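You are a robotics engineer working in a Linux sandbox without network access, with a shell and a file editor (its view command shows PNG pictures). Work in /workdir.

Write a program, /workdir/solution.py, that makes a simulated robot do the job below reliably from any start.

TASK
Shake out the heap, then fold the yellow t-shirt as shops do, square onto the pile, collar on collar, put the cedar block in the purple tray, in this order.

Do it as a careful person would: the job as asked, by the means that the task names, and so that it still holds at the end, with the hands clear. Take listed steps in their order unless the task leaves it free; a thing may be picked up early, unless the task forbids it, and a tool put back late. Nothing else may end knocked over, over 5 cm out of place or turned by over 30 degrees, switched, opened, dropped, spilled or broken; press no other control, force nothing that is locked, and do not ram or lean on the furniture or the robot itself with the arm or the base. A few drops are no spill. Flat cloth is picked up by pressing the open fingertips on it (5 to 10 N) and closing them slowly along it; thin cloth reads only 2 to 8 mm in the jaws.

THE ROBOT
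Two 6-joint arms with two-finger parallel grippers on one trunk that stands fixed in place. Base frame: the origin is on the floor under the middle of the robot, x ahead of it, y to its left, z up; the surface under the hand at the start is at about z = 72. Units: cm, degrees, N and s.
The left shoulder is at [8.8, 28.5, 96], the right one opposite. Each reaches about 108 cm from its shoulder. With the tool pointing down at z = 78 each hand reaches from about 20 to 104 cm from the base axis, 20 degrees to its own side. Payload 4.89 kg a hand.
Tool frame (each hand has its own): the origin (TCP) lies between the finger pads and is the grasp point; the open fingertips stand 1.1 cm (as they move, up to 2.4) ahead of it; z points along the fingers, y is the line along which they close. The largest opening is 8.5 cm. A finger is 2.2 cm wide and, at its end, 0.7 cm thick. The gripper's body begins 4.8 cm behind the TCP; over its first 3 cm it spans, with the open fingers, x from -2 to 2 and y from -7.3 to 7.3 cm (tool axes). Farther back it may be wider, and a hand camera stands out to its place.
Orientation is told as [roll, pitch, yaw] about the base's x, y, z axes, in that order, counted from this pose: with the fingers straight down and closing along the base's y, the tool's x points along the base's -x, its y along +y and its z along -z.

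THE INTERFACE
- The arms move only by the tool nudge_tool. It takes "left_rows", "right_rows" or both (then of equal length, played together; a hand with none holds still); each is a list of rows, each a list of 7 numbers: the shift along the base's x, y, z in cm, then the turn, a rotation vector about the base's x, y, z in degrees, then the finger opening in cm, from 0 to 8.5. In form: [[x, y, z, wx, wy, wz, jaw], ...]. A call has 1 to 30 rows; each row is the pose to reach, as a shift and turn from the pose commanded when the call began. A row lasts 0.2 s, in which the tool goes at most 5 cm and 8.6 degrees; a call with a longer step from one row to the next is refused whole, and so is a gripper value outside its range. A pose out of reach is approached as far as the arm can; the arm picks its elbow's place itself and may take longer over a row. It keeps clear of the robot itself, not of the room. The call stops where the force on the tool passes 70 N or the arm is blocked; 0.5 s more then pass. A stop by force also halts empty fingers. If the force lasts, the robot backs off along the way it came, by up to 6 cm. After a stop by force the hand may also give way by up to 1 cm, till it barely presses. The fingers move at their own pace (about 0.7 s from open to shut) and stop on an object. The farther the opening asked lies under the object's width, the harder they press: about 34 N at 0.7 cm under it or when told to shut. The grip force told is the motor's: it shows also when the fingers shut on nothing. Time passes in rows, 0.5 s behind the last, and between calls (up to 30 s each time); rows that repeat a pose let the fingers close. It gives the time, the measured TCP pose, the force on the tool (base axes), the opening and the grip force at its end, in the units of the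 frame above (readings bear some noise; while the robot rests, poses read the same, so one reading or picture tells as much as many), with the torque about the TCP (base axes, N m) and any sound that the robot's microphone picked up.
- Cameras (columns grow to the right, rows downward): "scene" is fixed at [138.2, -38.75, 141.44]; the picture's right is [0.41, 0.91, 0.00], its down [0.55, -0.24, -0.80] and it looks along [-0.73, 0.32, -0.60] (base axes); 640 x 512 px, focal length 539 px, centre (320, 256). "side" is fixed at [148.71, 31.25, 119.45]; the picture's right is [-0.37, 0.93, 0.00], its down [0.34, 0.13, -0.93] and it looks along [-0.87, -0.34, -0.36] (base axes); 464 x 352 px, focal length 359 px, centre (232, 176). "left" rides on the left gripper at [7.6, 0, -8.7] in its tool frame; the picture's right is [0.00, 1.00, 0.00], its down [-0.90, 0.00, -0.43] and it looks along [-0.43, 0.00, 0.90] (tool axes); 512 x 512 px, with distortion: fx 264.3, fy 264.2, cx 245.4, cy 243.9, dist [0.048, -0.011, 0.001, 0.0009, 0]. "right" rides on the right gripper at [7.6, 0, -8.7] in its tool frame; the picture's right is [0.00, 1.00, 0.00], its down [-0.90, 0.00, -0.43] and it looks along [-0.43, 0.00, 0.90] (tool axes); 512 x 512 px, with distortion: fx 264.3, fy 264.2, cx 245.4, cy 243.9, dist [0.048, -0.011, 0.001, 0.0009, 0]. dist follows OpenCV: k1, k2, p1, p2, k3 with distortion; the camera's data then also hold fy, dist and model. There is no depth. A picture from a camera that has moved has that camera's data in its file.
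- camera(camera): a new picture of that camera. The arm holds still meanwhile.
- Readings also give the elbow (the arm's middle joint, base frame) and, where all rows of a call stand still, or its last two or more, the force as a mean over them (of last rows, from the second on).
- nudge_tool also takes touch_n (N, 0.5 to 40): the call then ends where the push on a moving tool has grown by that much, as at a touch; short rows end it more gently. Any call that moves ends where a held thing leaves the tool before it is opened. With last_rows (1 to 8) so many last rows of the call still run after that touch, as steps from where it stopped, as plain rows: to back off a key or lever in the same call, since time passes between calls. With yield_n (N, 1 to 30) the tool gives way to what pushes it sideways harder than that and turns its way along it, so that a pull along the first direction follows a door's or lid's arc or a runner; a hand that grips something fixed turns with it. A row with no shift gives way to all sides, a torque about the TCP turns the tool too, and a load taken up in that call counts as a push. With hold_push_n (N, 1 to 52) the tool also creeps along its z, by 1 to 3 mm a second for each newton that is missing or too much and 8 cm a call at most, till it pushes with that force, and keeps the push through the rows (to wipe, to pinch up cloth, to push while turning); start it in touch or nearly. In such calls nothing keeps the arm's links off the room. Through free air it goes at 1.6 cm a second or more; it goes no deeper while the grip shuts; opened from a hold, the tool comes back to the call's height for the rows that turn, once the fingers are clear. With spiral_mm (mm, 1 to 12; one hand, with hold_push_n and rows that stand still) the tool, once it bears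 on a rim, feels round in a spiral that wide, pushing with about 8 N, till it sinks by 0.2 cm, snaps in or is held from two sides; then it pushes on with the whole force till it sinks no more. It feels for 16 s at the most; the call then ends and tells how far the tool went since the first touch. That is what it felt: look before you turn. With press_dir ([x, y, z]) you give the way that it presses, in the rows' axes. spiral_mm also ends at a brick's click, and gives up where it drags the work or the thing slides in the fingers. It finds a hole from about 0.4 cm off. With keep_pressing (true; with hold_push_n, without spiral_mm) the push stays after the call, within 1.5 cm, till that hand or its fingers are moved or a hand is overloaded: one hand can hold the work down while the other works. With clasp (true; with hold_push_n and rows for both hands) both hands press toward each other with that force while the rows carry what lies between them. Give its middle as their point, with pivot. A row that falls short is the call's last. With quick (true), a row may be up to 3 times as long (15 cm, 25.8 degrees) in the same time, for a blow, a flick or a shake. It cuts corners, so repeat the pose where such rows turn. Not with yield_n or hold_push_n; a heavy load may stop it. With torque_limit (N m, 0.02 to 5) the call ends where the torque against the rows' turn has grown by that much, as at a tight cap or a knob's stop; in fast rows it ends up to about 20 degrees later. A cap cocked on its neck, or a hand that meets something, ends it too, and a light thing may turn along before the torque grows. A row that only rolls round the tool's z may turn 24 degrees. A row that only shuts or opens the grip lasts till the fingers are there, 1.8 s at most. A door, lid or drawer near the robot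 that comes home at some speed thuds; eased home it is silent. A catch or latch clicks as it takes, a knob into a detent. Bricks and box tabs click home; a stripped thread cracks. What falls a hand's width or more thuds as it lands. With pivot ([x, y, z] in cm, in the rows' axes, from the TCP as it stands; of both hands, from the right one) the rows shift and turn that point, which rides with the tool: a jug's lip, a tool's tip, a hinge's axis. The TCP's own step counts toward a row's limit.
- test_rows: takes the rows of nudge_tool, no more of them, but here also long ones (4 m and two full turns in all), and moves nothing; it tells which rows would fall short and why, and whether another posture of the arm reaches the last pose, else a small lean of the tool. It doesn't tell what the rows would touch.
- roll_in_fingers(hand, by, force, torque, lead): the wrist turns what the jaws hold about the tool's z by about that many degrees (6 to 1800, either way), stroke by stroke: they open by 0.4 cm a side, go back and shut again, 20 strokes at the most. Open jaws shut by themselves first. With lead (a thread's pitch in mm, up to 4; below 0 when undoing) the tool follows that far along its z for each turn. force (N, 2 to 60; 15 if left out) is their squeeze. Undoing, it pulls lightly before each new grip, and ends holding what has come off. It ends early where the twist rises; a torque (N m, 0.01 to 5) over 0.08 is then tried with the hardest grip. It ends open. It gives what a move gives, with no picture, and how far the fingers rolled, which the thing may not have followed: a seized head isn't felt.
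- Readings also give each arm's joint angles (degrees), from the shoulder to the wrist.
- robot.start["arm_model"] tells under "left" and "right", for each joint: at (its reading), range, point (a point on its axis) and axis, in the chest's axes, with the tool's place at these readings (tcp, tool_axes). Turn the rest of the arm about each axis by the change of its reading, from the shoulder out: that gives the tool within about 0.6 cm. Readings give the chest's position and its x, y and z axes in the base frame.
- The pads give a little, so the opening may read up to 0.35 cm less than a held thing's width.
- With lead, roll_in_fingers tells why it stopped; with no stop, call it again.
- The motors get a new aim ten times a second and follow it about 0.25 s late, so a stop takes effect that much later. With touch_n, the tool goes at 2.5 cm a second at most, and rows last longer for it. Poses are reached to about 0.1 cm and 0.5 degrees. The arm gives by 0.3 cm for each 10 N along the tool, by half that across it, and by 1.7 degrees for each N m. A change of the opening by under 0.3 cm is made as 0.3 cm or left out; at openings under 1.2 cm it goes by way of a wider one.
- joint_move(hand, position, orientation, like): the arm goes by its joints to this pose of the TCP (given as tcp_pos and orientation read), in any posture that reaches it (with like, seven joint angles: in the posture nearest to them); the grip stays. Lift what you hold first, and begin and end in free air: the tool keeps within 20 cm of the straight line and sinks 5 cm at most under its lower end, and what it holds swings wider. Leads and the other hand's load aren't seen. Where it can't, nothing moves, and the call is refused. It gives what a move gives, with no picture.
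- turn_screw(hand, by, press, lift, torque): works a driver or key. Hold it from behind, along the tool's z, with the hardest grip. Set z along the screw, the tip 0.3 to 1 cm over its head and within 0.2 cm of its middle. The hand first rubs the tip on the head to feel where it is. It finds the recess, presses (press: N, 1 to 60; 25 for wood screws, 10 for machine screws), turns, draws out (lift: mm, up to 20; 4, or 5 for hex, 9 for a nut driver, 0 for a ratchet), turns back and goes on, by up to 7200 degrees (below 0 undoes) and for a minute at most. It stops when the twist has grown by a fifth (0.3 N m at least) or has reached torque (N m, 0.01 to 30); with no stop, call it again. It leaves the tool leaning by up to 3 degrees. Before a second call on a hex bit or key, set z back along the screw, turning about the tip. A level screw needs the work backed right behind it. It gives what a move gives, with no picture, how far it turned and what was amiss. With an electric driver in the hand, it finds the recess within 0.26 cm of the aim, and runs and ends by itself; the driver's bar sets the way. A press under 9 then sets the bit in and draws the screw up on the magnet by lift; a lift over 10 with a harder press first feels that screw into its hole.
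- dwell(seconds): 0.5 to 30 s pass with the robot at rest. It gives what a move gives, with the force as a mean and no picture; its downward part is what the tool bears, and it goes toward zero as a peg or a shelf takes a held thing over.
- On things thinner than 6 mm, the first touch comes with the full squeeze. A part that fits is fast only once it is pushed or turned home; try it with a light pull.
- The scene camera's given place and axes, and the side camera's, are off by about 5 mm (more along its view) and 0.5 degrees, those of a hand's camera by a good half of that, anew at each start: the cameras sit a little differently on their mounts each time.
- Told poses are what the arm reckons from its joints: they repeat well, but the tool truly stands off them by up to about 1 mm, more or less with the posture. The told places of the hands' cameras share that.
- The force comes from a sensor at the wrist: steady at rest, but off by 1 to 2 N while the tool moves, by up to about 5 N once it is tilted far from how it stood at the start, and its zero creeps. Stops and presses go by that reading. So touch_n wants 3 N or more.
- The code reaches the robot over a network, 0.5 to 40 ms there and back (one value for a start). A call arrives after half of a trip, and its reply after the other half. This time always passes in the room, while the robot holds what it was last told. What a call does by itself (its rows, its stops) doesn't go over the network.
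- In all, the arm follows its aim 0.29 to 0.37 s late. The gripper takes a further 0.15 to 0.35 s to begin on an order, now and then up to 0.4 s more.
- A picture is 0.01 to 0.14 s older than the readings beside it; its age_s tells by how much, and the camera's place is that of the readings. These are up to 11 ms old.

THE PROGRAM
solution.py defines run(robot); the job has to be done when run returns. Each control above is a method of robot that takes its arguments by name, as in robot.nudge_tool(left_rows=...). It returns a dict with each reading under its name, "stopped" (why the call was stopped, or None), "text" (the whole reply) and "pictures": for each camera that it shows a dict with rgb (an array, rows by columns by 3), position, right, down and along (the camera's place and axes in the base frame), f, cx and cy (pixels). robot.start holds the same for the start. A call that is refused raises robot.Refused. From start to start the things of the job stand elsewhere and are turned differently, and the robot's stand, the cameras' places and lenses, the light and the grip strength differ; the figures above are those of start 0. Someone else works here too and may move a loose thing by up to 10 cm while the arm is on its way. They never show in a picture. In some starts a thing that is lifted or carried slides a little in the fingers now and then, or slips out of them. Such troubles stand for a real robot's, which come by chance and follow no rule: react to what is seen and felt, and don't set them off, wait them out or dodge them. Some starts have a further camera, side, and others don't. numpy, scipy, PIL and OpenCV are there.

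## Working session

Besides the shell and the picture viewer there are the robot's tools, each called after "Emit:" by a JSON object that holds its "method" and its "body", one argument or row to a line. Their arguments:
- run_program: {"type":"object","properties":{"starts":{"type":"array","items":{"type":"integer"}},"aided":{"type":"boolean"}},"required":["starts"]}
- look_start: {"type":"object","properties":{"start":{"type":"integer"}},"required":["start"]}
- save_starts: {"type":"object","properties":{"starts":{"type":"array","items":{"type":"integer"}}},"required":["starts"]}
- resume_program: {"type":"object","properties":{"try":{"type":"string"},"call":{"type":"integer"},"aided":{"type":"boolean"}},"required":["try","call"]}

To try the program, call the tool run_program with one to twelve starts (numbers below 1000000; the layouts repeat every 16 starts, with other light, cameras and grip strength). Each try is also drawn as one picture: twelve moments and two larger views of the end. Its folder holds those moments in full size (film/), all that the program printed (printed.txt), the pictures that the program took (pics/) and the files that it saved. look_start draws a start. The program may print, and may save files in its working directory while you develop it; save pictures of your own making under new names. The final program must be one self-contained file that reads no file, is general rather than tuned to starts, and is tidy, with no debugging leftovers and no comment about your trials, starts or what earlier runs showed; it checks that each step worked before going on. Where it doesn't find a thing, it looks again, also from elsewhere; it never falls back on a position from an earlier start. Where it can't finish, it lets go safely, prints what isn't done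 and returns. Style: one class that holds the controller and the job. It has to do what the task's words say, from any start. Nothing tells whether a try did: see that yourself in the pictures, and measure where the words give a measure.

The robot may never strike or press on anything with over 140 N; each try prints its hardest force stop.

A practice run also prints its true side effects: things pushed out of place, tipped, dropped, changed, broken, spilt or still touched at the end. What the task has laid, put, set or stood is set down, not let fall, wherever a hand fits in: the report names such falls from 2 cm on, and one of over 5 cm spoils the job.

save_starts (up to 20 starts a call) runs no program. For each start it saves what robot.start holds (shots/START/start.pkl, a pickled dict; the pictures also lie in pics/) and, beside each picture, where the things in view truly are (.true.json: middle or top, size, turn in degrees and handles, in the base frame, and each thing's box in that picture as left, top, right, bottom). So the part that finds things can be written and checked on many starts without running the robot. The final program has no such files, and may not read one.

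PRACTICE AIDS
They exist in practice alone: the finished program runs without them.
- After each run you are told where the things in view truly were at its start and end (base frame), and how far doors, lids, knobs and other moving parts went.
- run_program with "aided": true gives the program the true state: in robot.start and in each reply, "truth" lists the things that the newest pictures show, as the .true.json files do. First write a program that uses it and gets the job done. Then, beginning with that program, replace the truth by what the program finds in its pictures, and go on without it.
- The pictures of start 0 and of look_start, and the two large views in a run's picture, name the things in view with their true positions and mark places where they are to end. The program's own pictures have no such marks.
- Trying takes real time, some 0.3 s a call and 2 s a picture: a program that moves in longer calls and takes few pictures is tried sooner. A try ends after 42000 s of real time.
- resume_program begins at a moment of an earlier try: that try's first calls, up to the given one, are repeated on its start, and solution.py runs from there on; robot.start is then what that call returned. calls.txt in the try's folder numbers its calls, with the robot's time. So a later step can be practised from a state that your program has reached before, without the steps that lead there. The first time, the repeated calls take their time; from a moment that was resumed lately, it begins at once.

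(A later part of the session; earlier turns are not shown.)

View /workdir/dev/o.png

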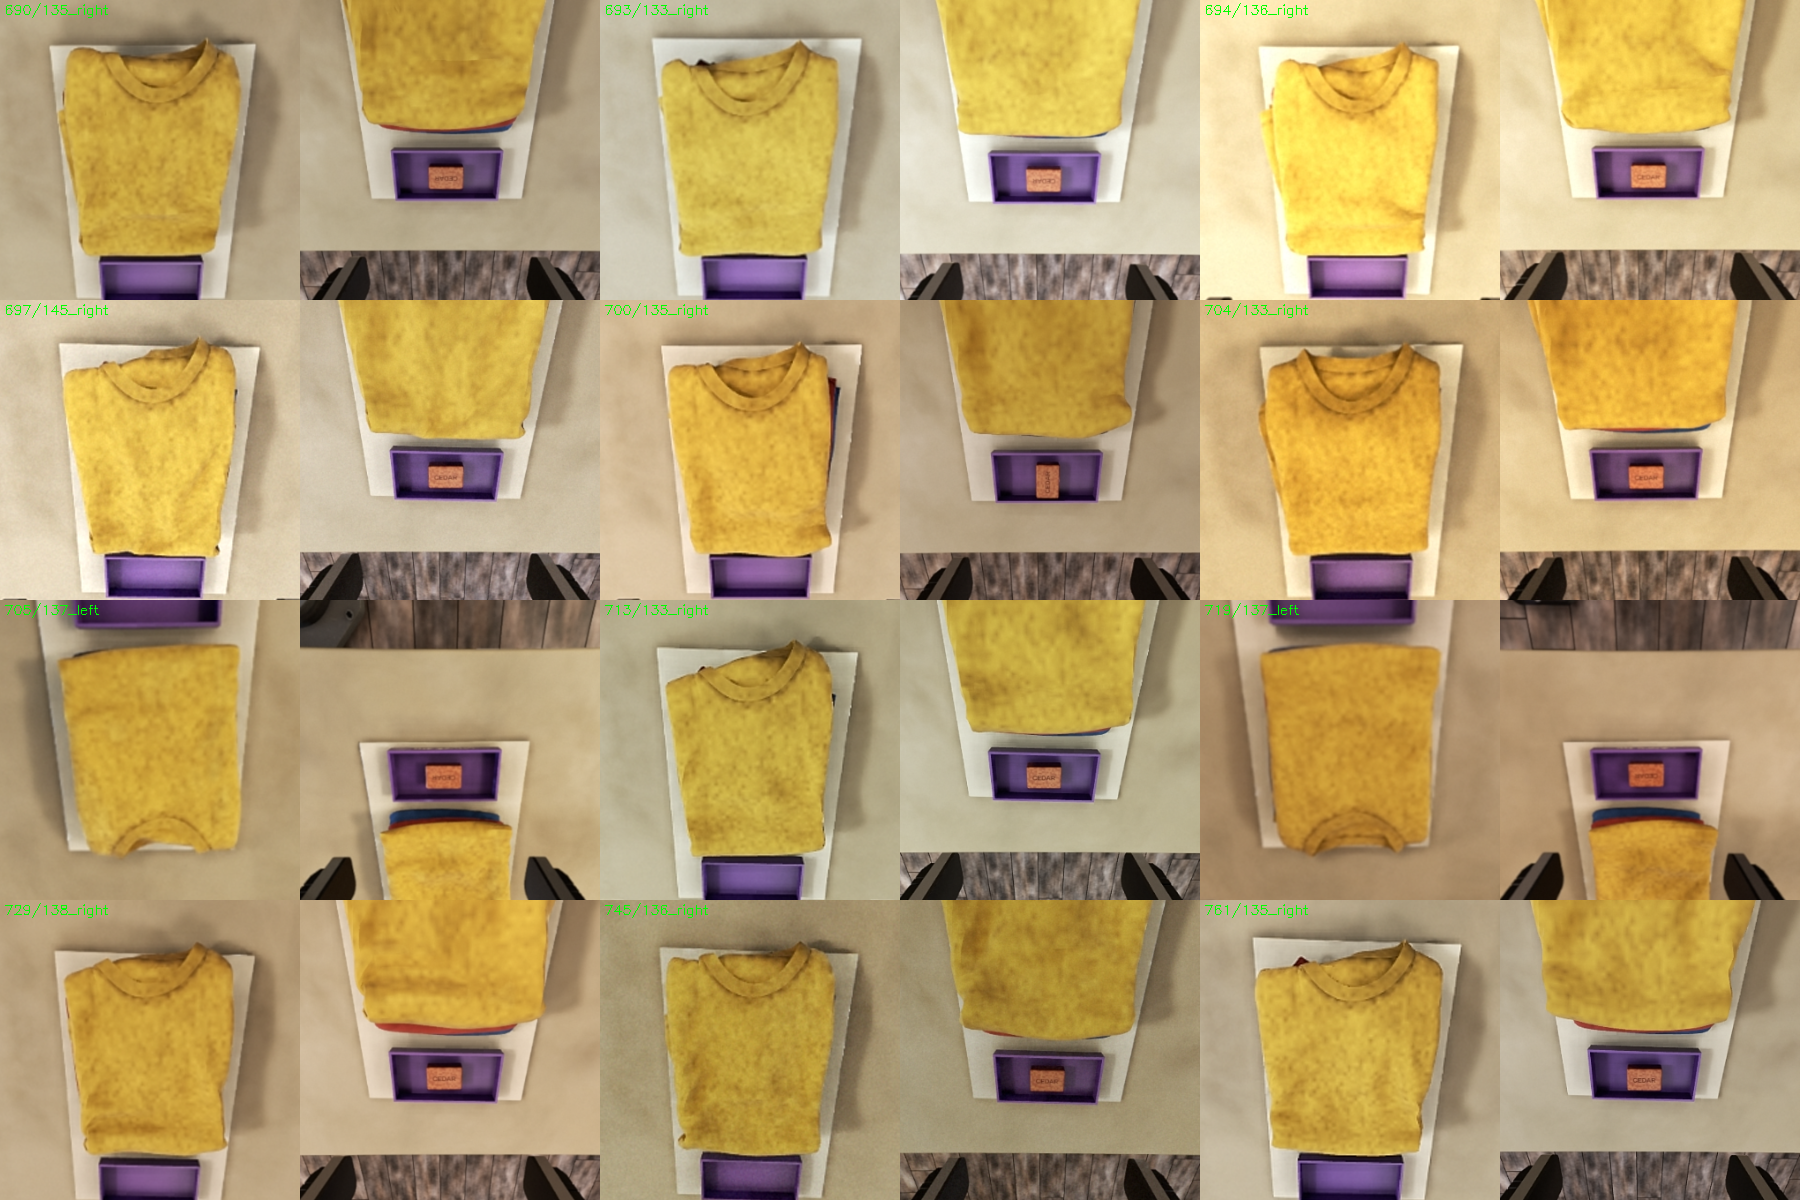

